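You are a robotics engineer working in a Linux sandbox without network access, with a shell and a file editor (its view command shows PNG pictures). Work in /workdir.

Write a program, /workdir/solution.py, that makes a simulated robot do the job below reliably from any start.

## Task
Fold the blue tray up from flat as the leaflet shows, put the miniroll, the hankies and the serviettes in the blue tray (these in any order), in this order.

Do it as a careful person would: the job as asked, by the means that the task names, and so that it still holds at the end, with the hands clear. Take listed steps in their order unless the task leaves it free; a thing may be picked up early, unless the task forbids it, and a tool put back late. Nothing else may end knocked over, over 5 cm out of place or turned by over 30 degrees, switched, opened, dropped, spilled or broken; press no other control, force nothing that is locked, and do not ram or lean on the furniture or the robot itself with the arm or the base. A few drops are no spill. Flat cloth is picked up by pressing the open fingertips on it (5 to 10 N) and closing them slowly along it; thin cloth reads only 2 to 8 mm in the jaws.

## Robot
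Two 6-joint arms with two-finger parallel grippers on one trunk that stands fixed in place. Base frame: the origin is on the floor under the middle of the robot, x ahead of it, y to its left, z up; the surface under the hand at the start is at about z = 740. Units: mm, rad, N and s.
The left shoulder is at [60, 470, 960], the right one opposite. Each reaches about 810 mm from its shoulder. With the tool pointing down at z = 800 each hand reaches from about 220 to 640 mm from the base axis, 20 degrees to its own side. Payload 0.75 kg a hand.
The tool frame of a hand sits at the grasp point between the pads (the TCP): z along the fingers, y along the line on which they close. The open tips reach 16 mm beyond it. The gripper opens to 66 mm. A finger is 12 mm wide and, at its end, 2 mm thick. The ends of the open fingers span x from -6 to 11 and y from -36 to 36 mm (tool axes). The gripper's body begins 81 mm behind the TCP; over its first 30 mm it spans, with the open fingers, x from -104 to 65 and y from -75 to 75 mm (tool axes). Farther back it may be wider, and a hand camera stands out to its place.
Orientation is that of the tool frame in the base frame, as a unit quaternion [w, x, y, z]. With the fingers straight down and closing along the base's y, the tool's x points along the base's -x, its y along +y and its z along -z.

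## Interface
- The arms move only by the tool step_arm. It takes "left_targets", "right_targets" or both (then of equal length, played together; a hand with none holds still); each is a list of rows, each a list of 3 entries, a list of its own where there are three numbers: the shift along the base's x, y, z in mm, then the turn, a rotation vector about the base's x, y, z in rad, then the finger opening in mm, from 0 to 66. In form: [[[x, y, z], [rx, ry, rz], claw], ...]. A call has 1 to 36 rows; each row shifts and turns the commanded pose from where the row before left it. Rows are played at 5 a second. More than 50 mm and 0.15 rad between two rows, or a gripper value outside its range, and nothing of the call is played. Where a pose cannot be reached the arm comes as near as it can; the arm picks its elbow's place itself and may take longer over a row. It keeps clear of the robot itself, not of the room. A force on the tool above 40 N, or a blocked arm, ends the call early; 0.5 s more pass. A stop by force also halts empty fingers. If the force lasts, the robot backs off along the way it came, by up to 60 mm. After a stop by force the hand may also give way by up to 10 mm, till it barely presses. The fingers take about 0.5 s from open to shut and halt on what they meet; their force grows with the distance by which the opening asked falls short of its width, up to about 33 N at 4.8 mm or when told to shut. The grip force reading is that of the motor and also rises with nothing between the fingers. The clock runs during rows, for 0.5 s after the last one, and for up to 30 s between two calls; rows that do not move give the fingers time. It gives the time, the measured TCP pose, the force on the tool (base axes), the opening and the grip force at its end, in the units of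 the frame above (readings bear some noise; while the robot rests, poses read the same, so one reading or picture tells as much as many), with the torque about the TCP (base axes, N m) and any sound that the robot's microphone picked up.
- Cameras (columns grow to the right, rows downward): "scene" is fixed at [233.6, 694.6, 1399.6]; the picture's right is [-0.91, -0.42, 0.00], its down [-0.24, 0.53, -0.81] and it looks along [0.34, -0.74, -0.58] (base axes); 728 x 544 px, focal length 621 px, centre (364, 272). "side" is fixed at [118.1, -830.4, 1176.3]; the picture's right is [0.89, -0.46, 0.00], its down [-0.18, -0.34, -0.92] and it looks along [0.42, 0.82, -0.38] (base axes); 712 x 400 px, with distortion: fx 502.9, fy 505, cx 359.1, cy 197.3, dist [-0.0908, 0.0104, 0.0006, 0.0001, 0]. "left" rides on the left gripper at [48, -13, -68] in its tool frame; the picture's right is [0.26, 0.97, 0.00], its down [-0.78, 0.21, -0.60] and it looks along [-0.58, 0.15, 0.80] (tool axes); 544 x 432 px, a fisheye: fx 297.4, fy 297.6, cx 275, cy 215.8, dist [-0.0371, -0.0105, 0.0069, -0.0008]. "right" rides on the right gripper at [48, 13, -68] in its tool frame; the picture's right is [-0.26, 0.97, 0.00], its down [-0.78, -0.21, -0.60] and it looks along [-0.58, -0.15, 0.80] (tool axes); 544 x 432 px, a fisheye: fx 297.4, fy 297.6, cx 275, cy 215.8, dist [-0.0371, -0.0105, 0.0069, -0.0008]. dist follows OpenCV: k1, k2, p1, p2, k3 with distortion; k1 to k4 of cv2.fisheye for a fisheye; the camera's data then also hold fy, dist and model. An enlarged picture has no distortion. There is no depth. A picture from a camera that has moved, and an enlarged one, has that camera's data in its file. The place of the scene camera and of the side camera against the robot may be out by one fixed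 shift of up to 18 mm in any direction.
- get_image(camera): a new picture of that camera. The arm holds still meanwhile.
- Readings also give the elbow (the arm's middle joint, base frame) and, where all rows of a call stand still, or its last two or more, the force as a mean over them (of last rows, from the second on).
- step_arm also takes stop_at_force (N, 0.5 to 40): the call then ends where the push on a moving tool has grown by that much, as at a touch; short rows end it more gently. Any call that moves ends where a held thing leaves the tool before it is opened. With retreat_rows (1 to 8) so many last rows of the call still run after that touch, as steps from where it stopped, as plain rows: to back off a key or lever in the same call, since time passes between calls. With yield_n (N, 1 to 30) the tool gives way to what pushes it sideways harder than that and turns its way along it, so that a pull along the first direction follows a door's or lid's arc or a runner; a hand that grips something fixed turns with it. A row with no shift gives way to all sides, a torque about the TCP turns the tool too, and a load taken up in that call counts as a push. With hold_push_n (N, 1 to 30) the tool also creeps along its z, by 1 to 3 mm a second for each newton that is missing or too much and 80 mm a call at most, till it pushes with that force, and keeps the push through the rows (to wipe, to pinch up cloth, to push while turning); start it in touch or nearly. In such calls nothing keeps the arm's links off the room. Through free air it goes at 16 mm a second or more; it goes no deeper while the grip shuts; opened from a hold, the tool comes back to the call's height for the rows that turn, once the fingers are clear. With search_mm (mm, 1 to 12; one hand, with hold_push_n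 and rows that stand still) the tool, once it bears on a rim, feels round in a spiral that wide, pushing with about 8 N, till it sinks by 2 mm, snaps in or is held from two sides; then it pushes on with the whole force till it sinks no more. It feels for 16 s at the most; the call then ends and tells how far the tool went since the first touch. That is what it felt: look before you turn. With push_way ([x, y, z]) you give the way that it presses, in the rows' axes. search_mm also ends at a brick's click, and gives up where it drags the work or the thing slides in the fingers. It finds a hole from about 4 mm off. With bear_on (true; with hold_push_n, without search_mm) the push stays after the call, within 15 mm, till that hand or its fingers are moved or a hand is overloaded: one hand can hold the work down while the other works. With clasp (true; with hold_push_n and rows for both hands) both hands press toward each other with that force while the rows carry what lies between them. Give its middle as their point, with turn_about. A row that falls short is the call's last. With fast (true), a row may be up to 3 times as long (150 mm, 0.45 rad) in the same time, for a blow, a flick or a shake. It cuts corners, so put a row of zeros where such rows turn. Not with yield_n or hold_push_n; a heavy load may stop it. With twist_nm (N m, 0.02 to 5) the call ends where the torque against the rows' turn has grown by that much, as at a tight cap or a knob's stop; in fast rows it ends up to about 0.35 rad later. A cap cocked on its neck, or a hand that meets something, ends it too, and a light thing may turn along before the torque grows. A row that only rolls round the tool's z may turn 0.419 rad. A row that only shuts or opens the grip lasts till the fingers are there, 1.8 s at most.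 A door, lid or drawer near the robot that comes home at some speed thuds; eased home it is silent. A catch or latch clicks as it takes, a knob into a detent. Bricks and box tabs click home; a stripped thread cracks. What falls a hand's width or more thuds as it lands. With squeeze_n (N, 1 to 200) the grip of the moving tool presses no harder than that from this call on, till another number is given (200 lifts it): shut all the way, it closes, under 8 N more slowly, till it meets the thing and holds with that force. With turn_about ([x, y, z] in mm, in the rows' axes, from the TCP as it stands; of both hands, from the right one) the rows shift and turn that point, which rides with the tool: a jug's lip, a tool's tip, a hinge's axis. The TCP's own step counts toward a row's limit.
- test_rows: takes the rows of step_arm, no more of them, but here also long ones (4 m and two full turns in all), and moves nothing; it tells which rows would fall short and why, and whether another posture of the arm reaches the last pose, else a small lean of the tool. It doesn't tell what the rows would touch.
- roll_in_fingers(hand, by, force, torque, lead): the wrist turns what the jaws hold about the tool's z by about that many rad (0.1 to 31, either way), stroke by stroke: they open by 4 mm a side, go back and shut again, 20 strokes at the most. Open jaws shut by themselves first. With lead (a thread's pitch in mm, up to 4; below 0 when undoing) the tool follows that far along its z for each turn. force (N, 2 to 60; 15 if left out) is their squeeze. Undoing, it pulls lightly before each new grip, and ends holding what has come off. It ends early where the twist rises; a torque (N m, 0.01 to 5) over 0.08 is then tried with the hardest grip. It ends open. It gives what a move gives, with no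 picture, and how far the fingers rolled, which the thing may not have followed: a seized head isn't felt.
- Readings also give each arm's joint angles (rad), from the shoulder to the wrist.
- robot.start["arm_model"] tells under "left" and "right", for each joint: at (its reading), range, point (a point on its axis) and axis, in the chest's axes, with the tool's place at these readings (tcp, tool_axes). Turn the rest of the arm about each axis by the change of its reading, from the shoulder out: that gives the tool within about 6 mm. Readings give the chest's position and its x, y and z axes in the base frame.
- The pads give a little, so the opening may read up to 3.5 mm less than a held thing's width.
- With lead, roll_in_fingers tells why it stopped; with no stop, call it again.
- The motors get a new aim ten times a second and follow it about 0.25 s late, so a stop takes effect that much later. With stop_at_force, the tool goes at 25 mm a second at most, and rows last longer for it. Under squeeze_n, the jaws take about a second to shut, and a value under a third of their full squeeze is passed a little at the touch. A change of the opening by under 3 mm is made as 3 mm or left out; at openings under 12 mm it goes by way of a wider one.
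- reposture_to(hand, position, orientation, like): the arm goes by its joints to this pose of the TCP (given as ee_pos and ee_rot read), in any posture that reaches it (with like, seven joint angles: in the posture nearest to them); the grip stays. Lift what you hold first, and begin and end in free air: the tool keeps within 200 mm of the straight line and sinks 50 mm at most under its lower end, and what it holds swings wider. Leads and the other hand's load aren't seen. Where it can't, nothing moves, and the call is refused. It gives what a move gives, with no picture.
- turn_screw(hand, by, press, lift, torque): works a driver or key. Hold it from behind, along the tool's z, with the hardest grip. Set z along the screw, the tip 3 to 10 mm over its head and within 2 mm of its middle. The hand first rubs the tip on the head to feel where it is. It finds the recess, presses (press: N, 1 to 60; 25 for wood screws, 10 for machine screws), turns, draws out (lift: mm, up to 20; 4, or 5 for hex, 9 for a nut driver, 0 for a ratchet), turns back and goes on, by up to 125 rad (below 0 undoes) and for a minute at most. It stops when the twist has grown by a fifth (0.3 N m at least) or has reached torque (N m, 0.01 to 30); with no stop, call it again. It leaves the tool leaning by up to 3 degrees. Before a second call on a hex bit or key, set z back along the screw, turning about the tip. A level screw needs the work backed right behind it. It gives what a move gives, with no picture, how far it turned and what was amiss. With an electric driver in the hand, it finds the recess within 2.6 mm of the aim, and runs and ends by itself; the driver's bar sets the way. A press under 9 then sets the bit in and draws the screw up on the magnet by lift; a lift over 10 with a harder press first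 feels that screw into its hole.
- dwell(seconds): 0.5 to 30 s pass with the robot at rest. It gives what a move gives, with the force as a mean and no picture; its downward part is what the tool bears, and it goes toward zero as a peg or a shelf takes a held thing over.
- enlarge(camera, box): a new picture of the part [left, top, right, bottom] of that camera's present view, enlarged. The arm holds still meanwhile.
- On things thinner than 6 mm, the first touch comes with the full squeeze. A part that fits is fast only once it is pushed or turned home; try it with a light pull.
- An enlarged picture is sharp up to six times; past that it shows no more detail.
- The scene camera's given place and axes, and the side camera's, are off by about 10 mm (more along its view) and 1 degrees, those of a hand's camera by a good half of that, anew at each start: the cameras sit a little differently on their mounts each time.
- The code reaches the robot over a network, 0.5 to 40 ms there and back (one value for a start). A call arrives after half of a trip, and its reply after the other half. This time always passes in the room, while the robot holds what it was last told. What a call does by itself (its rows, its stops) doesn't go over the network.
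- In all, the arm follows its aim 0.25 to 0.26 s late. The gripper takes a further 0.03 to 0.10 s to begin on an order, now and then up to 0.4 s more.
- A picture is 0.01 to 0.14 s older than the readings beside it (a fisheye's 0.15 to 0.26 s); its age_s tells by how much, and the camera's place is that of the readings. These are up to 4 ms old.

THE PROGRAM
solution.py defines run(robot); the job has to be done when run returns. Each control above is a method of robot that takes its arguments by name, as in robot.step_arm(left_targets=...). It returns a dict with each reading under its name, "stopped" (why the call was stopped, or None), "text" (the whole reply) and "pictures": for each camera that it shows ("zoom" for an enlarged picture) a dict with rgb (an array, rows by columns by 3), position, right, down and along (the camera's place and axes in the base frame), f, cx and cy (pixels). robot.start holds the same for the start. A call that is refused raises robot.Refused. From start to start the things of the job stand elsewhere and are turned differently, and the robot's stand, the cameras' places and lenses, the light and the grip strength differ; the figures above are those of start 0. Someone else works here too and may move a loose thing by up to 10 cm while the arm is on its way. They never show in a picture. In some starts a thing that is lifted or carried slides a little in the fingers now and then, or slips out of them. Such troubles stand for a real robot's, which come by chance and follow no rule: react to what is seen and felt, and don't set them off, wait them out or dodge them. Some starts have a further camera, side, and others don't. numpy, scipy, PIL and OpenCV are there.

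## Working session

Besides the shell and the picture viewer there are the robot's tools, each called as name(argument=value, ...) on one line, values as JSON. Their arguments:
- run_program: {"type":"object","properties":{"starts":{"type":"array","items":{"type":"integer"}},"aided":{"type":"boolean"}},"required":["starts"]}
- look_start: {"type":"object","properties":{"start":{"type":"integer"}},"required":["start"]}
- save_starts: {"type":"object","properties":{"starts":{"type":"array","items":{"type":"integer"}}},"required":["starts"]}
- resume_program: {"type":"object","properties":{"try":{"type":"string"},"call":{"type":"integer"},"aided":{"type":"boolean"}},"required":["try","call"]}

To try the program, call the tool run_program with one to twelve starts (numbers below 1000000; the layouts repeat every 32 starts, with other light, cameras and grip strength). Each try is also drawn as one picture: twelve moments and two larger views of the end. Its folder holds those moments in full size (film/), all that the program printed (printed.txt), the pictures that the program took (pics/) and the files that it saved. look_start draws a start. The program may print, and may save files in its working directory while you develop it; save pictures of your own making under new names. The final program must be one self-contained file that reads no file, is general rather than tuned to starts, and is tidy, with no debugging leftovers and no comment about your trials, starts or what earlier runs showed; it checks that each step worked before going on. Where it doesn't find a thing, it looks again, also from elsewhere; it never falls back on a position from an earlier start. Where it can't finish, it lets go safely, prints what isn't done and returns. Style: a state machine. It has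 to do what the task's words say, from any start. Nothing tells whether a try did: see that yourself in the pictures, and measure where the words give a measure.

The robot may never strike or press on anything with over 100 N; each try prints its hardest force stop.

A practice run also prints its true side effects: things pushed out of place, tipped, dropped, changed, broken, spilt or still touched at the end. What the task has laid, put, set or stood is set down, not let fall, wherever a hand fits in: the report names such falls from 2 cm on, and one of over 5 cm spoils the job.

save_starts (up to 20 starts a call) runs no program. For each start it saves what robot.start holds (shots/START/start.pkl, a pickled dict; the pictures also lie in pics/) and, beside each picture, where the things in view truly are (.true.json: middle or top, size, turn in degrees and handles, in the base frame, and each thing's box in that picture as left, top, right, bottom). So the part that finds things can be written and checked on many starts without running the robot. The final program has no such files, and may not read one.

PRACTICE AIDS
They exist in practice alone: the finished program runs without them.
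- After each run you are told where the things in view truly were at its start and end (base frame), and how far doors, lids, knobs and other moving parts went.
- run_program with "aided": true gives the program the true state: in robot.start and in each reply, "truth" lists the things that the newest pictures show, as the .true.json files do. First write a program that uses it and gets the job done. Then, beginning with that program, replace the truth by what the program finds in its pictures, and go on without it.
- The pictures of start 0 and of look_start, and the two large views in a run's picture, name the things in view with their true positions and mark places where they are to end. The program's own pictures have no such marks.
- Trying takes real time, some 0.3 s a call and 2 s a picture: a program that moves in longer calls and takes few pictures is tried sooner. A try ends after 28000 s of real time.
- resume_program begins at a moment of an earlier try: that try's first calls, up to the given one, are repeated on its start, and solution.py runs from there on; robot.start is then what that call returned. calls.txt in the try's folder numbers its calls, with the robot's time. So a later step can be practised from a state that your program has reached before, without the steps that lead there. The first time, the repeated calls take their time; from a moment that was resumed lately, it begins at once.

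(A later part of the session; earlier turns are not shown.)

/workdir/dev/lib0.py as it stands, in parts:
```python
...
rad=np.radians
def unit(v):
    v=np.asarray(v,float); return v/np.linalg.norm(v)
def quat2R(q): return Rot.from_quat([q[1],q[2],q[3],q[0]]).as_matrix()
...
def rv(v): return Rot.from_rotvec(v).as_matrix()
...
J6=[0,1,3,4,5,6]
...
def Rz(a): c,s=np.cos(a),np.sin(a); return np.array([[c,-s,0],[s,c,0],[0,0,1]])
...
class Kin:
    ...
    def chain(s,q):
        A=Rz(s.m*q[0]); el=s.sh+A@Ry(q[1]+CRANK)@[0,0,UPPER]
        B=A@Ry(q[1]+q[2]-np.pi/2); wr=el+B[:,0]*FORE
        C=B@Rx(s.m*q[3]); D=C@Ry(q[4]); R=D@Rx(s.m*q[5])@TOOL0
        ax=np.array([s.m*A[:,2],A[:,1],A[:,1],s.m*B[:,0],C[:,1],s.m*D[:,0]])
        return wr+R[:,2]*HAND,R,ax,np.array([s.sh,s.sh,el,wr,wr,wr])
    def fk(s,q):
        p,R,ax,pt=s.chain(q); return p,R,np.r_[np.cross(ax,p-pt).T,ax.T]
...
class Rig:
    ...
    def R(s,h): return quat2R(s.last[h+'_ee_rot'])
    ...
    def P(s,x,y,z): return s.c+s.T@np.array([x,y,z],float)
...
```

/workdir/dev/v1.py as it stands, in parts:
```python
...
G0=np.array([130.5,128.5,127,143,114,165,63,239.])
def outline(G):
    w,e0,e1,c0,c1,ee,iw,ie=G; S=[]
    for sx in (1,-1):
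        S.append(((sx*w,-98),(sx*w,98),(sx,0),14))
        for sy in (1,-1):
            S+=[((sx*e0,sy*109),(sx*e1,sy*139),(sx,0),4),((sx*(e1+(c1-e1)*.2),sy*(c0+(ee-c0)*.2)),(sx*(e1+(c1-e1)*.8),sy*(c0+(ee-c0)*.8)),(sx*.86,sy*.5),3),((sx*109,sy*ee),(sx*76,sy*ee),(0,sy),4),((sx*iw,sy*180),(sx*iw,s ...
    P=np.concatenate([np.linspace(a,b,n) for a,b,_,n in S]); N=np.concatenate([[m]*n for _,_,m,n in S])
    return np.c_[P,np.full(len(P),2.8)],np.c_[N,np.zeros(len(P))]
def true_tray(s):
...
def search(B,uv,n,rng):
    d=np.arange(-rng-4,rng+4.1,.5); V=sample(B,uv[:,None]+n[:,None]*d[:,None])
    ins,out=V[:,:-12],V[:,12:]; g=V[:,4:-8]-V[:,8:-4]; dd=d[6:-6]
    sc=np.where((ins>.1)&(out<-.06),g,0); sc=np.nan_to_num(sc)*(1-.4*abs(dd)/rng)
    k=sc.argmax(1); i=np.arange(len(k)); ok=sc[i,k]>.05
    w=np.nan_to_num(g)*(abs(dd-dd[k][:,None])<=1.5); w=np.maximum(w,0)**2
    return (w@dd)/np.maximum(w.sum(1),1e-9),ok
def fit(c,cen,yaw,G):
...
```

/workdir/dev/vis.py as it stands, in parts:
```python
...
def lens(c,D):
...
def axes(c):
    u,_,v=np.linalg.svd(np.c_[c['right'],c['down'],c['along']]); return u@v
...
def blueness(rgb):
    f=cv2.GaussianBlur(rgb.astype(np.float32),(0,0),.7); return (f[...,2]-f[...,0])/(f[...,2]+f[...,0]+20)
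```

```bash
cd /workdir; ls runs/046_start7; cat > dev/v3.py <<'E'
import sys; sys.path.insert(0,'dev')
from v1 import *
exec(open('dev/lib0.py').read().split('class Arm')[0].split('np.set_printoptions')[1].split('\n',1)[1])
np.set_printoptions(precision=1,suppress=True,linewidth=200)
D={}
for s in (7,25):
    L=pickle.load(open(glob.glob(f'runs/046_start{s}/**/cal.pkl',recursive=True)[0],'rb')) if (glob:=__import__('glob')) else 0
    cen,yaw=true_tray(s); D[s]=[]
    for h,c,r,t,Rc in L:
        x,ok,m,n,res,sd=fit(c,cen,yaw,G0); R=quat2R(r[h+'_ee_rot']); p=np.array(r[h+'_ee_pos']); q=np.array(r[h+'_joint angles'])[J6]
        dp=c['position']+x[:3]+rv(x[3:])@(p-c['position'])-p
        pf,Rf,_=Kin(h).fk(q)
        D[s].append((h,c,r,x,ok,m,n,res,sd,cen,yaw))
        print(s,h[0],'%3d %.2f'%(ok.sum(),np.sqrt(np.mean(res[ok]**2))),'q',np.degrees(q).round(0),'dTCP',dp,'rot',np.degrees(x[3:]),'tool: dp',R.T@dp,'rot',np.degrees(R.T@x[3:]),'fk',pf-p)
pickle.dump(D,open('my/v3.pkl','wb'))
E
python3 dev/v3.py
```

```text
cal.pkl
calls.txt
film
film.png
pics
printed.txt
solution.py
7 l  81 0.48 q [61. 22. 61.  0. 97. 61.] dTCP [ 0.3  2.9 -9.2] rot [-2.3  2.   2.9] tool: dp [-0.3  2.8  9.2] rot [ 2.4  2.  -2.9] fk [-0.5 -0.3  0. ]
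7 r  50 0.36 q [36.  7. 83.  0. 91. 36.] dTCP [ 6.8  2.4 10.4] rot [-4.4 -3.   7. ] tool: dp [ -6.7   2.3 -10.5] rot [ 4.5 -3.1 -6.9] fk [0.8 0.1 0.3]
7 r  50 0.36 q [  65.   35.   66.  -24.   72. -150.] dTCP [-8.8 15.7  3.6] rot [-5.  -4.   7.5] tool: dp [  5.2 -16.   -7.4] rot [-4.   2.3 -8.7] fk [-0.3  0.7 -0.2]
7 r  50 0.81 q [  62.   41.   70.  -26.   63. -110.] dTCP [-6.8 19.5  5.1] rot [-4.6 -3.4  8.2] tool: dp [ -2.7 -19.2  -8.7] rot [-1.1  3.9 -9.2] fk [ 0.5 -0.2 -0.6]
7 r  64 0.70 q [ 54.  50.  37. -13.  90. -92.] dTCP [2.2 8.2 6.2] rot [-2.5 -2.2  6.3] tool: dp [-1.3 -8.3 -6.3] rot [ 0.7  2.9 -6.5] fk [ 0.2  0.1 -1.1]
7 r  45 0.44 q [ 49.  52.  48.  -3.  61. -88.] dTCP [-5.6  5.8  7.1] rot [-3.3 -5.   7.2] tool: dp [-7.8 -2.9 -6.8] rot [ 1.1  3.4 -8.7] fk [0.4 0.4 0.2]
7 r  50 0.33 q [ 54.  60.  18.  -6. 100. -46.] dTCP [0.7 2.8 5.3] rot [-2.  -3.5  6.1] tool: dp [-2.3 -1.6 -5.3] rot [ 3.5  2.1 -6.1] fk [ 0.5 -0.1  0.5]
7 r  62 0.34 q [ 41.  21.  99.  18.  40. -39.] dTCP [1.2 3.3 3.5] rot [-3.3 -5.1  8.5] tool: dp [-4.7  0.1 -1.7] rot [  1.8   1.3 -10.2] fk [-0.2  0.  -0.8]
7 r  60 0.41 q [ 43.  51.  37.   6.  93. -27.] dTCP [4.2 0.1 2.4] rot [-2.1 -3.9  6.6] tool: dp [-1.6 -3.6 -2.7] rot [ 4.   1.4 -6.7] fk [ 0.5 -0.3 -0.2]
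7 r  46 0.37 q [ 34.  52.  58.  36.  67. -10.] dTCP [ 0.7 -4.4 -7. ] rot [-1.9 -5.5  7.3] tool: dp [ 2.2 -7.2  3.5] rot [ 3.7  0.9 -8.5] fk [-0.5  0.5 -0.6]
7 r  61 0.36 q [ 59.  49.  55. -21.  78.  -1.] dTCP [3.3 6.5 9.9] rot [-3.2 -2.8  7.9] tool: dp [-6.7 -3.8 -9.6] rot [ 4.3 -1.  -7.8] fk [ 0.4  0.2 -0.4]
7 r  59 0.44 q [ 51.  21. 106.   1.  27.  22.] dTCP [1.  9.7 5.5] rot [-3.7 -5.   8.7] tool: dp [-6.9  8.8 -1.4] rot [  1.6  -0.9 -10.5] fk [-0.2  0.3 -1. ]
7 r  54 0.82 q [52. 38. 74.  0. 48. 38.] dTCP [0.8 1.8 2.3] rot [-3.2 -5.9  8.8] tool: dp [-1.8  2.  -1.4] rot [  1.7  -2.8 -10.6] fk [ 0.2  0.4 -0.2]
7 r  46 0.61 q [44. 56. 26. 10. 90. 79.] dTCP [ 3.3  1.6 -1. ] rot [-3.5 -4.3  5.7] tool: dp [-2.   3.   1.3] rot [ 1.4 -4.5 -6.4] fk [ 0.4  0.3 -0.6]
7 r  43 0.66 q [52. 47. 45. -1. 89. 83.] dTCP [5.3 4.3 5.6] rot [-3.  -2.9  6.8] tool: dp [-2.5  6.2 -5.8] rot [ 1.  -4.2 -6.7] fk [ 0.2  0.5 -0.1]
7 r  49 0.80 q [41. 39. 69. 23. 60. 91.] dTCP [-0.8  1.5 -2.3] rot [-3.5 -4.6  7.4] tool: dp [ 0.7 -0.3  2.8] rot [ 0.9 -4.  -8.4] fk [ 0.4  0.3 -0.4]
7 r  51 0.61 q [49. 28. 86. -1. 49. 97.] dTCP [1.8 4.  4.7] rot [-4.  -3.7  7.9] tool: dp [ 1.8  5.2 -3.3] rot [ 0.2 -2.9 -9.1] fk [ 0.3  0.2 -0.5]
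7 r  77 0.64 q [ 71.  40.  65. -29.  72.  97.] dTCP [-1.1  8.2  9.8] rot [-4.1 -3.9  7.3] tool: dp [-1.4  8.2 -9.7] rot [-1.  -4.4 -8.1] fk [ 0.1  0.6 -0.2]
7 r  47 0.80 q [50. 55. 29. -1. 97. 99.] dTCP [5.9 2.9 3. ] rot [-3.4 -2.4  5.6] tool: dp [-1.7  6.3 -3.1] rot [ 0.3 -4.3 -5.5] fk [ 0.2  0.5 -0.3]
7 r  57 0.53 q [ 65.  50.  53. -25.  70. 107.] dTCP [-2.4  6.2  8.4] rot [-4.4 -4.1  7.1] tool: dp [ 2.1  5.6 -8.8] rot [-1.7 -4.2 -8.1] fk [-0.5  0.2 -1.3]
7 r  43 0.76 q [ 48.  39.  67.   7.  67. 107.] dTCP [6.7 3.9 4.3] rot [-3.1 -2.1  6.9] tool: dp [ 0.8  8.  -3.6] rot [ 0.6 -3.2 -7.1] fk [0.1 0.4 0.1]
7 r  44 0.54 q [ 32.  47.  47.  25.  80. 123.] dTCP [-4.8  3.2 -1.9] rot [-3.6 -4.8  6.9] tool: dp [ 1.7 -4.6  3.6] rot [-2.  -4.4 -7.7] fk [ 0.4  0.3 -0.2]
7 r  58 0.47 q [ 36.  61.  27.  28.  83. 136.] dTCP [-5.6  3.4 -3.5] rot [-2.8 -5.3  6. ] tool: dp [ 0.3 -5.   5.5] rot [-2.6 -3.4 -7.3] fk [ 0.1 -0.2 -0.8]
7 r  60 0.93 q [ 58.  42.  54.  -9.  65. 136.] dTCP [-5.2  6.   4.4] rot [-4.1 -5.   7. ] tool: dp [ 7.6 -2.  -4.6] rot [-3.  -2.5 -8.7] fk [0.3 0.4 0.1]
7 l  47 0.97 q [  48.   47.   53.   -8.   68. -116.] dTCP [-8.5 -8.7 -7.1] rot [-2.6  3.3  3.8] tool: dp [-11.6   5.6   5.5] rot [-0.9 -3.4 -4.4] fk [ 0.4 -0.5  0.3]
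7 l  50 0.88 q [ 45.  48.  44.   7.  88. -26.] dTCP [ -2.  -17.7  -2.3] rot [-1.9  2.   4.4] tool: dp [-15.9  -7.4   3.9] rot [ 2.3 -1.6 -4.3] fk [ 0.8 -0.3 -0. ]
7 l  59 0.91 q [ 51.  61.  16.   1. 104.  -9.] dTCP [ 5.  -5.3 -4.5] rot [-4.3  1.7  2.5] tool: dp [-7.1  1.9  4.4] rot [ 3.6 -3.  -2.3] fk [ 0.4  0.1 -0.4]
7 l  35 0.21 q [43. 31. 92. 24. 32. -7.] dTCP [12.6  6.8  3.7] rot [-3.5  2.7  5.2] tool: dp [-8.6 11.3 -4. ] rot [ 1.9 -1.4 -6.4] fk [ 0.4  0.  -0.5]
7 l  39 0.56 q [53. 35. 81.  1. 44.  2.] dTCP [15.1 -0.9 -3.8] rot [-3.9  3.3  3.8] tool: dp [-8.5 11.1  6.8] rot [ 3.4 -1.  -5.2] fk [-0.  -0.3  0.1]
7 l  50 0.55 q [50. 26. 94.  3. 33. 24.] dTCP [12.4 -2.3 -1.9] rot [-3.1  2.5  5.2] tool: dp [-10.6   3.9   5.8] rot [ 1.5 -0.3 -6.4] fk [ 0.4 -0.9  0.4]
7 l  62 0.83 q [ 48.  57.  23.   0. 100.  53.] dTCP [ 4.8 -0.7 -5.2] rot [-2.1  2.2  3.2] tool: dp [-4.7 -1.2  5.2] rot [ 1.8  2.4 -3.2] fk [-0.4 -0.4 -0.9]
7 l  53 0.94 q [53. 42. 62. -3. 66. 75.] dTCP [ 4.5  6.2 -6.2] rot [-2.9  2.3  4. ] tool: dp [-5.8  5.1  6.1] rot [ 1.5  2.6 -4.6] fk [ 0.3 -0.4 -0.8]
7 l  54 0.40 q [49. 60. 26. -0. 94. 81.] dTCP [ 2.   5.6 -5. ] rot [-2.5  2.2  3.2] tool: dp [-4.6  3.7  5. ] rot [ 0.9  3.2 -3.2] fk [ 0.3  0.1 -0.5]
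7 l  42 0.57 q [36. 40. 72. 19. 53. 92.] dTCP [-0.9  4.6 -5. ] rot [-2.7  1.6  4.2] tool: dp [-5.1  3.5  2.9] rot [ 1.1  2.1 -4.7] fk [ 0.3 -0.1 -0.1]
7 l  49 0.52 q [ 47.  25.  94.   7.  37. 102.] dTCP [ 2.5  4.5 -5.6] rot [-2.5  2.7  5.2] tool: dp [-6.1  1.9  4.1] rot [-0.   1.4 -6.2] fk [-0.2 -0.8 -0.2]
7 l  58 0.35 q [ 57.  58.  20.  -6. 101. 112.] dTCP [-1.6  3.4  1.2] rot [-2.9  1.6  2.7] tool: dp [-2.1  3.1 -1.2] rot [ 0.   3.2 -2.9] fk [-0.1 -0.1 -1.1]
25 l  91 0.39 q [ 62.  24.  57.   0. 100.  61.] dTCP [-4.8 -5.6 -1.8] rot [ 1.9 -2.5 -1.9] tool: dp [ 4.8 -5.7  1.8] rot [-2.  -2.5  1.9] fk [-0.2 -0.5  0.1]
25 r  80 0.61 q [43. 15. 84. -0. 82. 42.] dTCP [-8.  -0.6 -2.7] rot [ 4.6  4.6 -4. ] tool: dp [ 8.  -0.5  2.8] rot [-4.7  4.7  3.9] fk [ 0.4  0.1 -0.8]
25 r  71 0.92 q [  48.   60.   14.    0.  108. -129.] dTCP [3.9 0.9 3.1] rot [ 6.1  5.3 -1.4] tool: dp [ 3.8 -1.  -3.2] rot [ 5.9 -5.6  1.2] fk [-0.2  0.1 -0.4]
25 r  59 0.90 q [  54.   28.   77.   -9.   65. -124.] dTCP [-4.7  2.4 -9.8] rot [ 3.   6.2 -4.9] tool: dp [-6.7 -2.1  8.7] rot [ 2.  -5.9  5.7] fk [-0.1  0.8 -0. ]
25 r  73 0.54 q [ 32.  26.  90.  28.  60. -85.] dTCP [9.2 6.8 7.3] rot [ 5.2  3.2 -5.4] tool: dp [ -7.2 -10.4  -5. ] rot [ 0.6 -5.9  5.6] fk [ 0.3  0.1 -0.4]
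25 r  55 0.33 q [ 45.  51.  49.   6.  88. -69.] dTCP [ 2.5 -3.9 -0.6] rot [ 5.1  5.  -3.6] tool: dp [ 4.6 -0.8  0.2] rot [-2.4 -7.2  2.6] fk [ 0.5 -0.4 -0.7]
25 r  67 0.95 q [ 43.  47.  45.   5.  93. -61.] dTCP [ 2.2 -2.9 -1.5] rot [ 5.2  4.9 -2.7] tool: dp [ 3.4 -1.5  1.2] rot [-3.3 -6.6  2.1] fk [ 0.4 -0.   0.2]
25 r  63 1.02 q [ 50.  43.  59.   0.  80. -46.] dTCP [ 0.2 -4.3 -3.8] rot [ 4.5  4.9 -4.1] tool: dp [4.2 0.2 3.9] rot [-4.4 -5.1  3.9] fk [ 0.2  0.1 -0.3]
25 r  50 0.91 q [ 55.  48.  51.  -0.  83. -17.] dTCP [ 2.6 -9.9 -3.5] rot [ 4.3  5.8 -3.5] tool: dp [ 8.5 -5.6  3.7] rot [-7.  -2.3  3.3] fk [-0.  -0.  -0.5]
25 r  45 0.76 q [ 47.  30.  90.  18.  48. -12.] dTCP [10.4 -4.5 -3.2] rot [ 4.8  4.6 -5.4] tool: dp [ -3.  -11.3   1.4] rot [-5.2 -1.9  6.6] fk [ 0.1 -0.1 -0.9]
25 r  64 0.99 q [53. 54. 35.  0. 93. 19.] dTCP [-2.4 -9.1 -5.1] rot [ 4.4  5.  -2.5] tool: dp [ 6.9 -6.2  5.3] rot [-6.5  1.7  2.4] fk [ 0.1 -0.  -0.8]
25 r  64 0.83 q [55. 54. 41. -0. 87. 39.] dTCP [-3.8 -8.9 -4.7] rot [ 4.   5.3 -3.5] tool: dp [ 6.  -7.4  5. ] rot [-5.4  4.1  3.3] fk [0.4 0.2 0.1]
25 r  69 0.92 q [50. 32. 72. -0. 77. 42.] dTCP [-5.2 -3.5 -3.7] rot [ 3.9  5.2 -4.7] tool: dp [ 5.6 -2.6  3.8] rot [-4.7  4.7  4.5] fk [0.  0.8 0.5]
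25 r  61 0.74 q [40. 25. 91. 16. 53. 45.] dTCP [6.6 2.  3. ] rot [ 3.9  6.  -6.3] tool: dp [-5.8  4.2 -2.2] rot [-2.8  4.7  7.8] fk [ 0.4  0.6 -0.4]
25 r  67 0.71 q [50. 36. 65. -0. 81. 51.] dTCP [-3.3 -0.4 -2.4] rot [ 3.5  6.  -4.5] tool: dp [ 3.2 -0.4  2.4] rot [-3.4  6.2  4.3] fk [-0.2  0.6 -0.3]
25 r  70 0.84 q [45. 50. 39. 14. 92. 56.] dTCP [-2.1  0.7  2.1] rot [ 3.9  5.7 -2.7] tool: dp [ 2.6  0.6 -1.5] rot [-3.4  6.   2.8] fk [-0.   0.4  0. ]
25 r  71 0.92 q [ 51.  60.  18.   5. 112.  58.] dTCP [-4.8 -2.8  1.6] rot [ 4.   5.1 -1.9] tool: dp [ 4.6 -3.4 -0.4] rot [-3.7  5.7  0.6] fk [-0.3  0.4 -0.7]
25 r  87 0.80 q [ 67.  11. 113. -27.  39.  68.] dTCP [  4.5 -16.9 -13.8] rot [ 2.8  5.2 -6.5] tool: dp [  6.5 -18.4  10.8] rot [-0.9  3.5  7.9] fk [-0.2  0.3 -0.1]
25 r  75 0.85 q [ 79.  57.  38. -30.  99.  73.] dTCP [  0.3 -24.  -13.7] rot [ 1.9  6.7 -3.4] tool: dp [  9.1 -17.4  19.5] rot [-1.4  7.5  1.5] fk [-0.   0.4 -0.2]
25 r  56 0.74 q [52. 50. 45. -0. 87. 89.] dTCP [-4.  -5.6 -1.9] rot [ 4.3  6.7 -3.5] tool: dp [-0.2 -6.8  2.1] rot [0.6 8.  3.2] fk [ 0.6  0.1 -0.1]
25 r  54 0.47 q [ 40.  61.  31.  19. 102. 104.] dTCP [-7.4 -1.   7.7] rot [ 5.3  5.  -2.8] tool: dp [ 4.2 -8.8 -4.3] rot [1.4 7.6 1. ] fk [-0.2  0.1 -0.8]
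25 r  60 0.40 q [ 54.  47.  47.  -0.  88. 107.] dTCP [-8.7 -3.4 -2. ] rot [ 4.2  6.1 -3.1] tool: dp [ 2.5 -8.9  2.2] rot [2.4 7.1 2.9] fk [ 0.1  0.3 -0.5]
25 r  60 0.77 q [ 52.  28.  78.   9.  56. 135.] dTCP [-10.1  -7.5  -2.4] rot [ 5.7  4.1 -4.3] tool: dp [ -7.1 -10.6  -1.3] rot [2.1 5.2 6. ] fk [-0.1  0.9 -0.2]
25 r  45 0.92 q [ 48.  53.  44.   0.  85. 146.] dTCP [-10.4   1.   -2.4] rot [ 4.6  5.2 -3.2] tool: dp [ -0.2 -10.4   2.5] rot [5.8 4.  3. ] fk [-0.   0.6 -0.5]
25 l  46 0.34 q [ 63.  38.  83. -32.  34. -56.] dTCP [0.9 1.5 1.5] rot [ 2.1 -2.1 -3.3] tool: dp [ 1.9  0.2 -1.3] rot [-0.5  0.8  4.3] fk [-0.  -0.9 -0.1]
25 l  64 0.53 q [ 53.  41.  57.   5.  78. -24.] dTCP [ 3.3  6.8 -2.8] rot [ 1.5 -1.5 -2.7] tool: dp [6. 5. 2.] rot [-1.5  1.2  2.8] fk [-0.3 -0.5 -0.4]
25 l  62 0.93 q [57. 60. 24.  1. 96. 13.] dTCP [ 1.6  5.8 -2.8] rot [ 1.1 -1.5 -2.3] tool: dp [2.9 5.3 2.7] rot [-1.9 -0.2  2.3] fk [-0.2 -0.1 -0.2]
25 l  68 0.78 q [56. 45. 59.  0. 77. 34.] dTCP [ 0.7  2.6 -2.5] rot [ 1.3 -1.6 -3. ] tool: dp [0.3 2.7 2.5] rot [-1.8 -1.   3. ] fk [-0.4 -0.5 -0.1]
25 l  65 0.63 q [56. 44. 54. -3. 85. 43.] dTCP [-1.8  3.1 -2.9] rot [ 1.2 -2.1 -3.3] tool: dp [2.5 2.4 3.1] rot [-1.6 -2.   3.2] fk [ 0.2 -0.1 -0.3]
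25 l  73 0.69 q [ 71.  61.  30. -24.  96.  59.] dTCP [-1.2  1.9 -2. ] rot [ 1.6 -2.1 -2.7] tool: dp [2.1 1.  1.8] rot [-1.1 -2.6  2.5] fk [-0.5 -0.4 -0.4]
25 l  67 0.64 q [52. 18. 96. 14. 47. 80.] dTCP [-1.7 -4.6 -1.7] rot [ 1.8 -1.9 -2.7] tool: dp [ 3.7 -1.8  3.2] rot [-0.9 -1.5  3.3] fk [ 0.4 -0.2 -0.5]
25 l  75 0.74 q [64. 35. 66. -7. 61. 90.] dTCP [-3.8 -2.3 -5.5] rot [ 1.6 -3.  -2.6] tool: dp [5.  1.  4.9] rot [ 0.2 -2.5  3.5] fk [-0.5 -0.8 -1. ]
25 l  69 0.79 q [ 69.  24. 107. -45.  27.  95.] dTCP [-2.8 -2.7 -4.1] rot [ 1.7 -2.1 -3.8] tool: dp [ 4.2 -2.4  2.9] rot [ 0.3 -0.7  4.6] fk [-0.1 -0.4 -0.3]
25 l  53 0.69 q [ 64.  31.  89. -21.  35. 108.] dTCP [-2.6 -4.3 -4.4] rot [ 2.  -2.9 -2.8] tool: dp [ 5.3 -0.4  4.1] rot [ 0.3 -1.8  4.1] fk [ 0.3 -0.1 -0.9]
25 l  54 0.24 q [ 63.  54.  29.  -8.  97. 142.] dTCP [-0.5 -9.2 -1.8] rot [ 1.9 -2.3 -2. ] tool: dp [ 9.3 -0.8  1.2] rot [ 2.1 -2.   2.1] fk [ 0.4 -0.3  0.2]
25 l  50 0.34 q [ 45.  58.  36.  16.  84. 146.] dTCP [-1.1 -7.6 -1.9] rot [ 2.  -2.8 -2.5] tool: dp [6.6 2.2 3.6] rot [ 2.8 -1.9  2.7] fk [ 0.6 -0.2 -0.1]
```

```bash
cd /workdir; cat > dev/v4.py <<'E'
import sys; sys.path.insert(0,'dev')
from v1 import *
exec(open('dev/lib0.py').read().split('class Arm')[0].split('np.set_printoptions')[1].split('\n',1)[1])
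np.set_printoptions(precision=2,suppress=True,linewidth=200)
D=pickle.load(open('my/v3.pkl','rb'))
def campose(h,c,r,dq,mt):
    R=quat2R(r[h+'_ee_rot']); p=np.array(r[h+'_ee_pos']); q=np.array(r[h+'_joint angles'])[J6]; K=Kin(h)
    p0,R0,_,_=K.chain(q); p1,R1,_,_=K.chain(q+dq); dR=R1@R0.T; p2=p+p1-p0; R2=dR@R
    return p2+R2@(R.T@(c['position']-p)+mt[:3]),R2@rv(mt[3:])@R.T@axes(c),p2
# refine the outline with free cameras
V=[v for s in D for v in D[s]]
def resid(G,v,x):
    h,c,r,_,ok,m,n,_,_,cen,yaw=v; P,N=outline(G); W=P@Rz(yaw).T+cen
    return ((lens(c,(W-c['position']-x[:3])@(rv(x[3:])@axes(c)))-m)*n).sum(1)
G=G0.copy(); XS=[v[3] for v in V]; S=np.array([10,10,10,.05,.05,.05])
for it in range(6):
    H=np.zeros((8,8)); b=np.zeros(8)
    for i,v in enumerate(V):
        ok=v[4]; XS[i]=x=least_squares(lambda x:np.r_[resid(G,v,x)[ok]/.5,x/S/3],XS[i],x_scale=S,loss='cauchy',f_scale=1.5).x
        r0=resid(G,v,x)[ok]; w=1/np.sqrt(1+(r0/.75)**2)
        Jx=np.array([(resid(G,v,x+d*S*.001)[ok]-r0) for d in np.eye(6)]).T*w[:,None]; Jg=np.array([(resid(G+d*.01,v,x)[ok]-r0)/.01 for d in np.eye(8)]).T*w[:,None]
        Q=np.linalg.qr(Jx)[0]; Jg=Jg-Q@(Q.T@Jg); H+=Jg.T@Jg; b+=Jg.T@(r0*w)
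    H[0,0]+=1e7; H[3,3]+=1; G=G-np.linalg.solve(H,b)
R=np.array([np.where(v[4],resid(G,v,x),np.nan) for v,x in zip(V,XS)]); print(G,np.sqrt(np.nanmean(R**2))); print(np.nanmedian(R,0).round(1))
for s in D:
  for h in ('right','left'):
    L=[(v,x) for v,x in zip(V,XS) if v[0]==h and any(v is u for u in D[s])]
    def f(x,per=False):
        o=[]
        for v,_ in L:
            _,c,r,_,ok,m,n,_,_,cen,yaw=v; P,N=outline(G); W=P@Rz(yaw+x[14]).T+cen+[x[12],x[13],0]
            p,A,_=campose(h,c,r,x[:6],x[6:12]); o.append(((lens(c,(W-p)@A)-m)*n).sum(1)[ok])
        return o if per else np.r_[np.concatenate(o)/.5,x/SS]
    SS=np.array([.1]*6+[5]*3+[.01]*3+[.3,.3,.002])
    x=least_squares(f,np.zeros(15),x_scale=SS,loss='soft_l1',f_scale=2).x
    print(s,h,'dq',np.degrees(x[:6]),'mt',x[6:9],np.degrees(x[9:12]),x[12:14],'rms',np.array([np.sqrt(np.mean(o**2)) for o in f(x,True)]).round(1))
pickle.dump((G,XS),open('my/v4.pkl','wb'))
E
time python3 dev/v4.py
```

```text
[130.5  128.26 126.35 142.8  112.66 167.85  63.1  240.6 ] 0.32192647538843094
[ 0.2  0.  -0.  -0.   0.   0.  -0.   0.   0.   0.   0.1  0.   0.1  0.1  0.  -0.1 -0.1 -0.1 -0.1 -0.  -0.   0.  -0.  -0.   0.1 -0.5 -0.2  0.1  0.4  0.9  0.   0.1  0.   0.   0.  -0.  -0.1  0.  -0.1
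 -0.1 -0.1  0.1  0.  -0.1  0.1 -0.5 -0.2  0.1  0.4  0.8  0.   0.1 -0.   0.   0.1 -0.  -0.   0.  -0.  -0.1 -0.1 -0.1 -0.1 -0.  -0.  -0.   0.   0.1  0.1 -0.  -0.   0.1  0.1  0.   0.   0.  -0.  -0.
  0.  -0.9 -0.4  0.1  0.5  1.1 -0.1 -0.1  0.  -0.   0.   0.  -0.1  0.1  0.1  0.1  0.   0.   0.  -0.1  0.  -0.9 -0.4  0.   0.6  1.2 -0.1  0.  -0.1 -0. ]
7 right dq [ 1.68  0.41 -0.41 -4.35 -0.52 -5.89] mt [-3.48 -4.59 -5.05] [ 0.07 -0.1   0.29] [-0.09 -0.35] rms [0.6 0.4 0.4 0.5 1.1 0.5 0.3 0.4 0.4 0.4 0.4 0.4 0.7 0.4 0.6 0.5 0.4 0.4 0.4 0.4 0.5 0.5 0.5]
7 left dq [-1.1  -0.81  0.52  3.62 -0.1   2.03] mt [-8.83  5.35 10.79] [ 0.56 -0.46  0.12] [ 1.32 -1.33] rms [0.4 0.4 0.7 4.3 0.6 0.4 0.5 1.2 0.6 1.1 1.  0.6 4.1]
25 right dq [-2.25 -0.54  0.23  7.26  0.22  0.94] mt [-1.14 -5.21  8.33] [ 0.15  0.2  -0.26] [0.36 6.38] rms [0.4 6.1 5.1 0.6 0.5 0.4 0.4 0.4 0.5 0.6 0.5 0.5 0.5 0.4 0.4 2.7 0.7 1.3 0.3 0.8 0.4 0.6 0.3]
25 left dq [ 0.53  0.24  0.1  -2.25 -0.15 -2.11] mt [ 2.88  3.17 -0.88] [ 0.44  0.13 -0.05] [-0.24  0.57] rms [0.7 0.4 0.4 0.3 0.5 0.7 0.5 0.5 0.7 0.6 1.5 0.5 0.8]
real	0m16.003s
user	0m21.677s
sys	0m0.040s
```

```bash
cd /workdir; cat > dev/v5.py <<'E'
import sys; sys.path.insert(0,'dev')
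from v1 import *
exec(open('dev/lib0.py').read().split('class Arm')[0].split('np.set_printoptions')[1].split('\n',1)[1])
np.set_printoptions(precision=2,suppress=True,linewidth=200)
D=pickle.load(open('my/v3.pkl','rb')); G,_=pickle.load(open('my/v4.pkl','rb'))
exec(open('dev/v4.py').read().split("'rb'))\n")[1].split('# refine')[0])
P,N=outline(G)
for s in D:
  for h in ('right','left'):
    L=[v for v in D[s] if v[0]==h]; cen,yaw=L[0][-2:]; Bs=[blueness(v[1]['rgb']) for v in L]
    SS=np.array([.1]*6+[5]*3+[.01]*3+[.3,.3,.002]); x=np.zeros(15)
    def pr(x,v,P):
        p,A,_=campose(h,v[1],v[2],x[:6],x[6:12]); return lens(v[1],(P@Rz(yaw+x[14]).T+cen+[x[12],x[13],0]-p)@A)
    for it,rng in enumerate((0,20,12,6,3,3)):
        M=[]
        for v,B in zip(L,Bs):
            if it==0: M.append(v[4:7]); continue
            uv=pr(x,v,P); t=pr(x,v,P+np.cross(N,[0,0,1]))-uv; n=np.c_[t[:,1],-t[:,0]]; n/=np.linalg.norm(n,axis=1)[:,None]; n*=np.sign(((pr(x,v,P+N)-uv)*n).sum(1))[:,None]
            d,ok=search(B,uv,n,rng); M.append((ok,uv+n*d[:,None],n))
        per=lambda x:[((pr(x,v,P)-m)*n).sum(1)[ok] for v,(ok,m,n) in zip(L,M)]
        r=least_squares(lambda x:np.r_[np.concatenate(per(x))/.5,x/SS],x,x_scale=SS,loss='cauchy',f_scale=max(rng/2,2),max_nfev=15); x=r.x
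    print(s,h,'dq',np.degrees(x[:6]),'mt',x[6:9],np.degrees(x[9:12]),x[12:14],'\n  rms',np.array([np.sqrt(np.mean(o**2)) for o in per(x)]).round(1),'\n  n',[int(m[0].sum()) for m in M])
    print('  tcp err',np.array([campose(h,v[1],v[2],x[:6],x[6:12])[2]-v[2][h+'_ee_pos'] for v in L]).round(0).T)
E
time python3 dev/v5.py
```

```text
7 right dq [ 1.69  0.41 -0.41 -4.36 -0.52 -5.75] mt [-3.53 -4.75 -5.  ] [ 0.07 -0.09  0.15] [-0.13 -0.31] 
  rms [0.5 0.3 0.4 0.4 1.  0.4 0.2 0.3 0.2 0.3 0.4 0.3 0.6 0.5 0.5 0.4 0.3 0.4 0.4 0.4 0.5 0.4 0.4] 
  n [50, 50, 51, 64, 43, 50, 62, 59, 46, 61, 60, 54, 45, 43, 50, 51, 75, 48, 56, 43, 43, 57, 59]
  tcp err [[ 5. -0. -1.  0. -2. -0. -2.  1. -5.  1. -4. -3. -1.  1. -3. -1. -1.  0. -2. -0. -1. -3. -2.]
 [-0.  8.  9.  5.  6.  4.  4.  3.  2.  7.  8.  6.  3.  3.  3.  6.  9.  3.  8.  3.  3.  4.  6.]
 [-0.  5.  4.  2. -0.  0. -3. -3. -9.  4. -0. -1. -4. -1. -6. -0.  6. -1.  5. -3. -7. -8.  2.]]
7 left dq [-0.79 -0.19 -0.28  3.64  0.09  2.1 ] mt [-9.25  5.06  8.93] [ 0.52 -0.36 -0.08] [ 0.16 -5.13] 
  rms [0.3 0.4 0.4 3.  0.4 0.4 0.3 0.5 0.2 0.3 0.6 0.5 2.8] 
  n [81, 46, 52, 32, 37, 40, 50, 62, 52, 54, 42, 50, 46]
  tcp err [[-5. -2. -2. -3.  4.  0.  2. -3. -2. -3.  2.  1. -3.]
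 [-3. -3. -4. -3. -2. -2. -1. -3. -3. -4. -3. -2. -3.]
 [ 3.  2.  5.  4.  6.  4.  4.  4.  3.  4.  7.  4.  2.]]
25 right dq [-2.15 -0.41  0.02  7.24  0.32  0.74] mt [-1.25 -5.13  8.15] [ 0.14  0.22 -0.12] [-0.05  7.08] 
  rms [0.4 2.5 3.1 0.4 0.4 0.3 0.3 0.3 0.4 0.5 0.5 0.4 0.4 0.4 0.4 2.1 0.5 1.2 0.3 0.7 0.3 0.5 0.3] 
  n [80, 37, 39, 73, 54, 65, 64, 49, 45, 64, 64, 69, 61, 66, 70, 67, 89, 75, 56, 53, 59, 59, 46]
  tcp err [[-6. -3. -4.  6. -2. -3. -3. -3.  5. -3. -3. -4.  3. -4. -1. -2. -1. -3. -3.  1. -4.  1. -3.]
 [ 6.  1.  0.  5.  4.  4.  3.  3.  3.  2.  2.  4.  3.  4.  3.  1. -6. -4.  3.  3.  2.  1.  3.]
 [ 4.  6.  1. 14.  8.  8.  5.  5. 10.  6.  6.  5.  9.  5. 12.  7. -3. -7.  5. 14.  5.  8.  6.]]
25 left dq [ 0.5   0.24  0.11 -2.24 -0.14 -2.11] mt [ 2.89  3.15 -1.05] [ 0.44  0.13 -0.04] [-0.13  0.92] 
  rms [0.5 0.3 0.3 0.3 0.5 0.6 0.4 0.4 0.6 0.5 1.3 0.4 0.5] 
  n [91, 46, 62, 62, 68, 64, 73, 67, 75, 71, 54, 54, 48]
  tcp err [[ 3. -1.  2.  2.  2.  2.  2.  0.  2. -2. -0.  2.  1.]
 [ 1. -2.  2.  2.  2.  2.  0.  2.  1. -2. -1.  1.  2.]
 [-2. -1. -3. -3. -3. -2.  0. -4. -2. -1. -1. -2. -5.]]
real	0m5.867s
user	0m11.261s
sys	0m0.124s
```

```bash
cd /workdir; cat > dev/v6.py <<'E'
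import sys; sys.path.insert(0,'dev')
from v1 import *
exec(open('dev/lib0.py').read().split('class Arm')[0].split('np.set_printoptions')[1].split('\n',1)[1])
np.set_printoptions(precision=2,suppress=True,linewidth=220)
D=pickle.load(open('my/v3.pkl','rb')); G,XS=pickle.load(open('my/v4.pkl','rb'))
P,N=outline(G); q0=rad([50,40,60,0,75,0])
def campose(h,c,r,x):
    R=quat2R(r[h+'_ee_rot']); p=np.array(r[h+'_ee_pos']); q=np.array(r[h+'_joint angles'])[J6]; K=Kin(h)
    p0,R0,_,pt=K.chain(q); p1,R1,_,_=K.chain(q+x[:6]+x[18:24]*(q-q0)); dR=R1@R0.T; p2=p+p1-p0+x[12:15]+x[15]*unit(pt[2]-pt[1])+x[16]*unit(pt[3]-pt[2]); R2=dR@R
    B=rv([x[24],x[25],0]); p2=K.sh+B@(p2-K.sh); R2=B@R2; mt=x[6:12]
    return p2+R2@(R.T@(c['position']-p)+mt[:3]),R2@rv(mt[3:])@R.T@axes(c),p2
for name,SS in (('shift',[.1]*6+[5]*3+[.01]*3+[10]*3+[1e-3]*3+[1e-6]*6+[1e-6]*2),('all',[.1]*6+[5]*3+[.01]*3+[10]*3+[3]*3+[.02]*6+[.02]*2)):
 SS=np.array(SS); print(name)
 for s in D:
  for h in ('right','left'):
    L=[v for v in D[s] if v[0]==h]; cen,yaw=L[0][-2:]; Bs=[blueness(v[1]['rgb']) for v in L]; x=np.zeros(len(SS))
    def pr(x,v,P):
        p,A,_=campose(h,v[1],v[2],x); return lens(v[1],(P@Rz(yaw).T+cen-p)@A)
    for it,rng in enumerate((0,20,12,6,3)):
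        M=[]
        for v,B in zip(L,Bs):
            if it==0: M.append(v[4:7]); continue
            uv=pr(x,v,P); t=pr(x,v,P+np.cross(N,[0,0,1]))-uv; n=np.c_[t[:,1],-t[:,0]]; n/=np.linalg.norm(n,axis=1)[:,None]; n*=np.sign(((pr(x,v,P+N)-uv)*n).sum(1))[:,None]
            d,ok=search(B,uv,n,rng); M.append((ok,uv+n*d[:,None],n))
        per=lambda x:[((pr(x,v,P)-m)*n).sum(1)[ok] for v,(ok,m,n) in zip(L,M)]
        r=least_squares(lambda x:np.r_[np.concatenate(per(x))/.5,x/SS],x,x_scale=SS,loss='soft_l1',f_scale=max(rng/2,2),max_nfev=15); x=r.x
    print(s,h,'dq',np.degrees(x[:6]),'mt',x[6:9],np.degrees(x[9:12]),'sh',x[12:15],'\n  len',x[15:17],'gain%',x[18:24]*100,'tilt',np.degrees(x[24:]),'\n  rms',np.array([np.sqrt(np.mean(o**2)) for o in per(x)]).round(1))
E
time python3 dev/v6.py
```

```text
shift
7 right dq [ 1.27  0.36 -0.41 -4.36 -0.48 -5.83] mt [-3.5  -4.72 -5.14] [ 0.07 -0.09  0.21] sh [-3.29  3.33 -0.62] 
  len [0. 0.] gain% [ 0. -0.  0. -0.  0.  0.] tilt [-0.  0.] 
  rms [0.5 0.3 0.4 0.4 0.9 0.4 0.2 0.3 0.2 0.3 0.4 0.3 0.6 0.5 0.5 0.4 0.3 0.4 0.4 0.4 0.5 0.4 0.4]
7 left dq [-1.07 -0.54  0.82  3.61 -0.55  2.01] mt [-9.05  4.95 13.32] [ 0.49 -0.4  -0.02] sh [-1.21  1.3   6.71] 
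  len [-0.  0.] gain% [-0.  0.  0.  0. -0. -0.] tilt [-0.  0.] 
  rms [0.4 0.5 0.5 3.2 0.7 0.4 0.4 1.1 0.3 0.8 1.  0.6 2.2]
25 right dq [-1.92 -0.4   0.25  7.27  0.1   0.9 ] mt [-1.38 -5.19  8.52] [ 0.15  0.22 -0.24] sh [ 2.15 -8.42  1.66] 
  len [ 0. -0.] gain% [-0.  0.  0.  0. -0.  0.] tilt [ 0. -0.] 
  rms [0.4 2.5 3.1 0.5 0.4 0.3 0.3 0.4 0.6 0.6 0.5 0.4 0.4 0.4 0.4 2.1 0.5 1.3 0.3 0.6 0.3 0.5 0.3]
25 left dq [ 0.37  0.23  0.14 -2.23 -0.14 -2.1 ] mt [ 2.81  3.23 -0.87] [ 0.45  0.14 -0.01] sh [-0.91 -1.74  0.21] 
  len [0. 0.] gain% [ 0. -0. -0. -0.  0.  0.] tilt [ 0. -0.] 
  rms [0.5 0.3 0.3 0.3 0.4 0.5 0.4 0.4 0.6 0.5 1.2 0.5 0.6]
all
7 right dq [ 1.3   0.99 -0.96 -4.32 -0.41 -5.7 ] mt [-3.3  -4.87 -3.1 ] [ 0.05 -0.15  0.13] sh [-3.85  2.38  3.89] 
  len [ 0.7  -0.61] gain% [ 0.25  0.12  0.62 -0.14  0.45  0.02] tilt [-0.   -0.04] 
  rms [0.3 0.3 0.3 0.4 0.7 0.4 0.3 0.2 0.2 0.3 0.3 0.2 0.5 0.5 0.5 0.4 0.3 0.4 0.4 0.3 0.5 0.4 0.3]
7 left dq [-1.57 -0.81  3.26  3.25 -1.54  1.3 ] mt [-8.81  3.72 24.62] [ 0.23 -0.44 -0.28] sh [-11.53   8.99  13.16] 
  len [ 6.52 11.24] gain% [ 0.24 -2.18 -3.21 -1.01 -2.2  -0.07] tilt [-1.5 -0.3] 
  rms [0.4 0.6 0.7 3.  0.7 0.7 0.4 1.3 0.3 1.  1.1 0.5 1.8]
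25 right dq [-1.91  1.3   0.18  7.2  -0.17  1.  ] mt [-1.44 -5.16 14.85] [ 0.18  0.25 -0.35] sh [ -2.29 -14.95   8.37] 
  len [5.   2.93] gain% [-0.12 -1.56 -1.21 -1.46 -1.29  0.05] tilt [ 1.08 -0.81] 
  rms [0.3 2.3 3.2 0.4 0.4 0.3 0.4 0.4 0.7 0.7 0.5 0.4 0.4 0.4 0.4 2.  0.7 1.3 0.3 0.6 0.3 0.6 0.3]
25 left dq [ 0.46  0.21  0.29 -2.07 -0.   -1.95] mt [2.38 3.64 2.11] [0.53 0.13 0.01] sh [-0.08 -2.36  1.65] 
  len [ 0.6 -0.3] gain% [ 0.93  0.66  0.65 -0.24  0.48  0.04] tilt [ 0.04 -0.41] 
  rms [0.3 0.3 0.3 0.3 0.4 0.7 0.4 0.4 0.4 0.5 1.  0.3 0.3]
real	0m18.775s
user	0m35.030s
sys	0m0.140s
```

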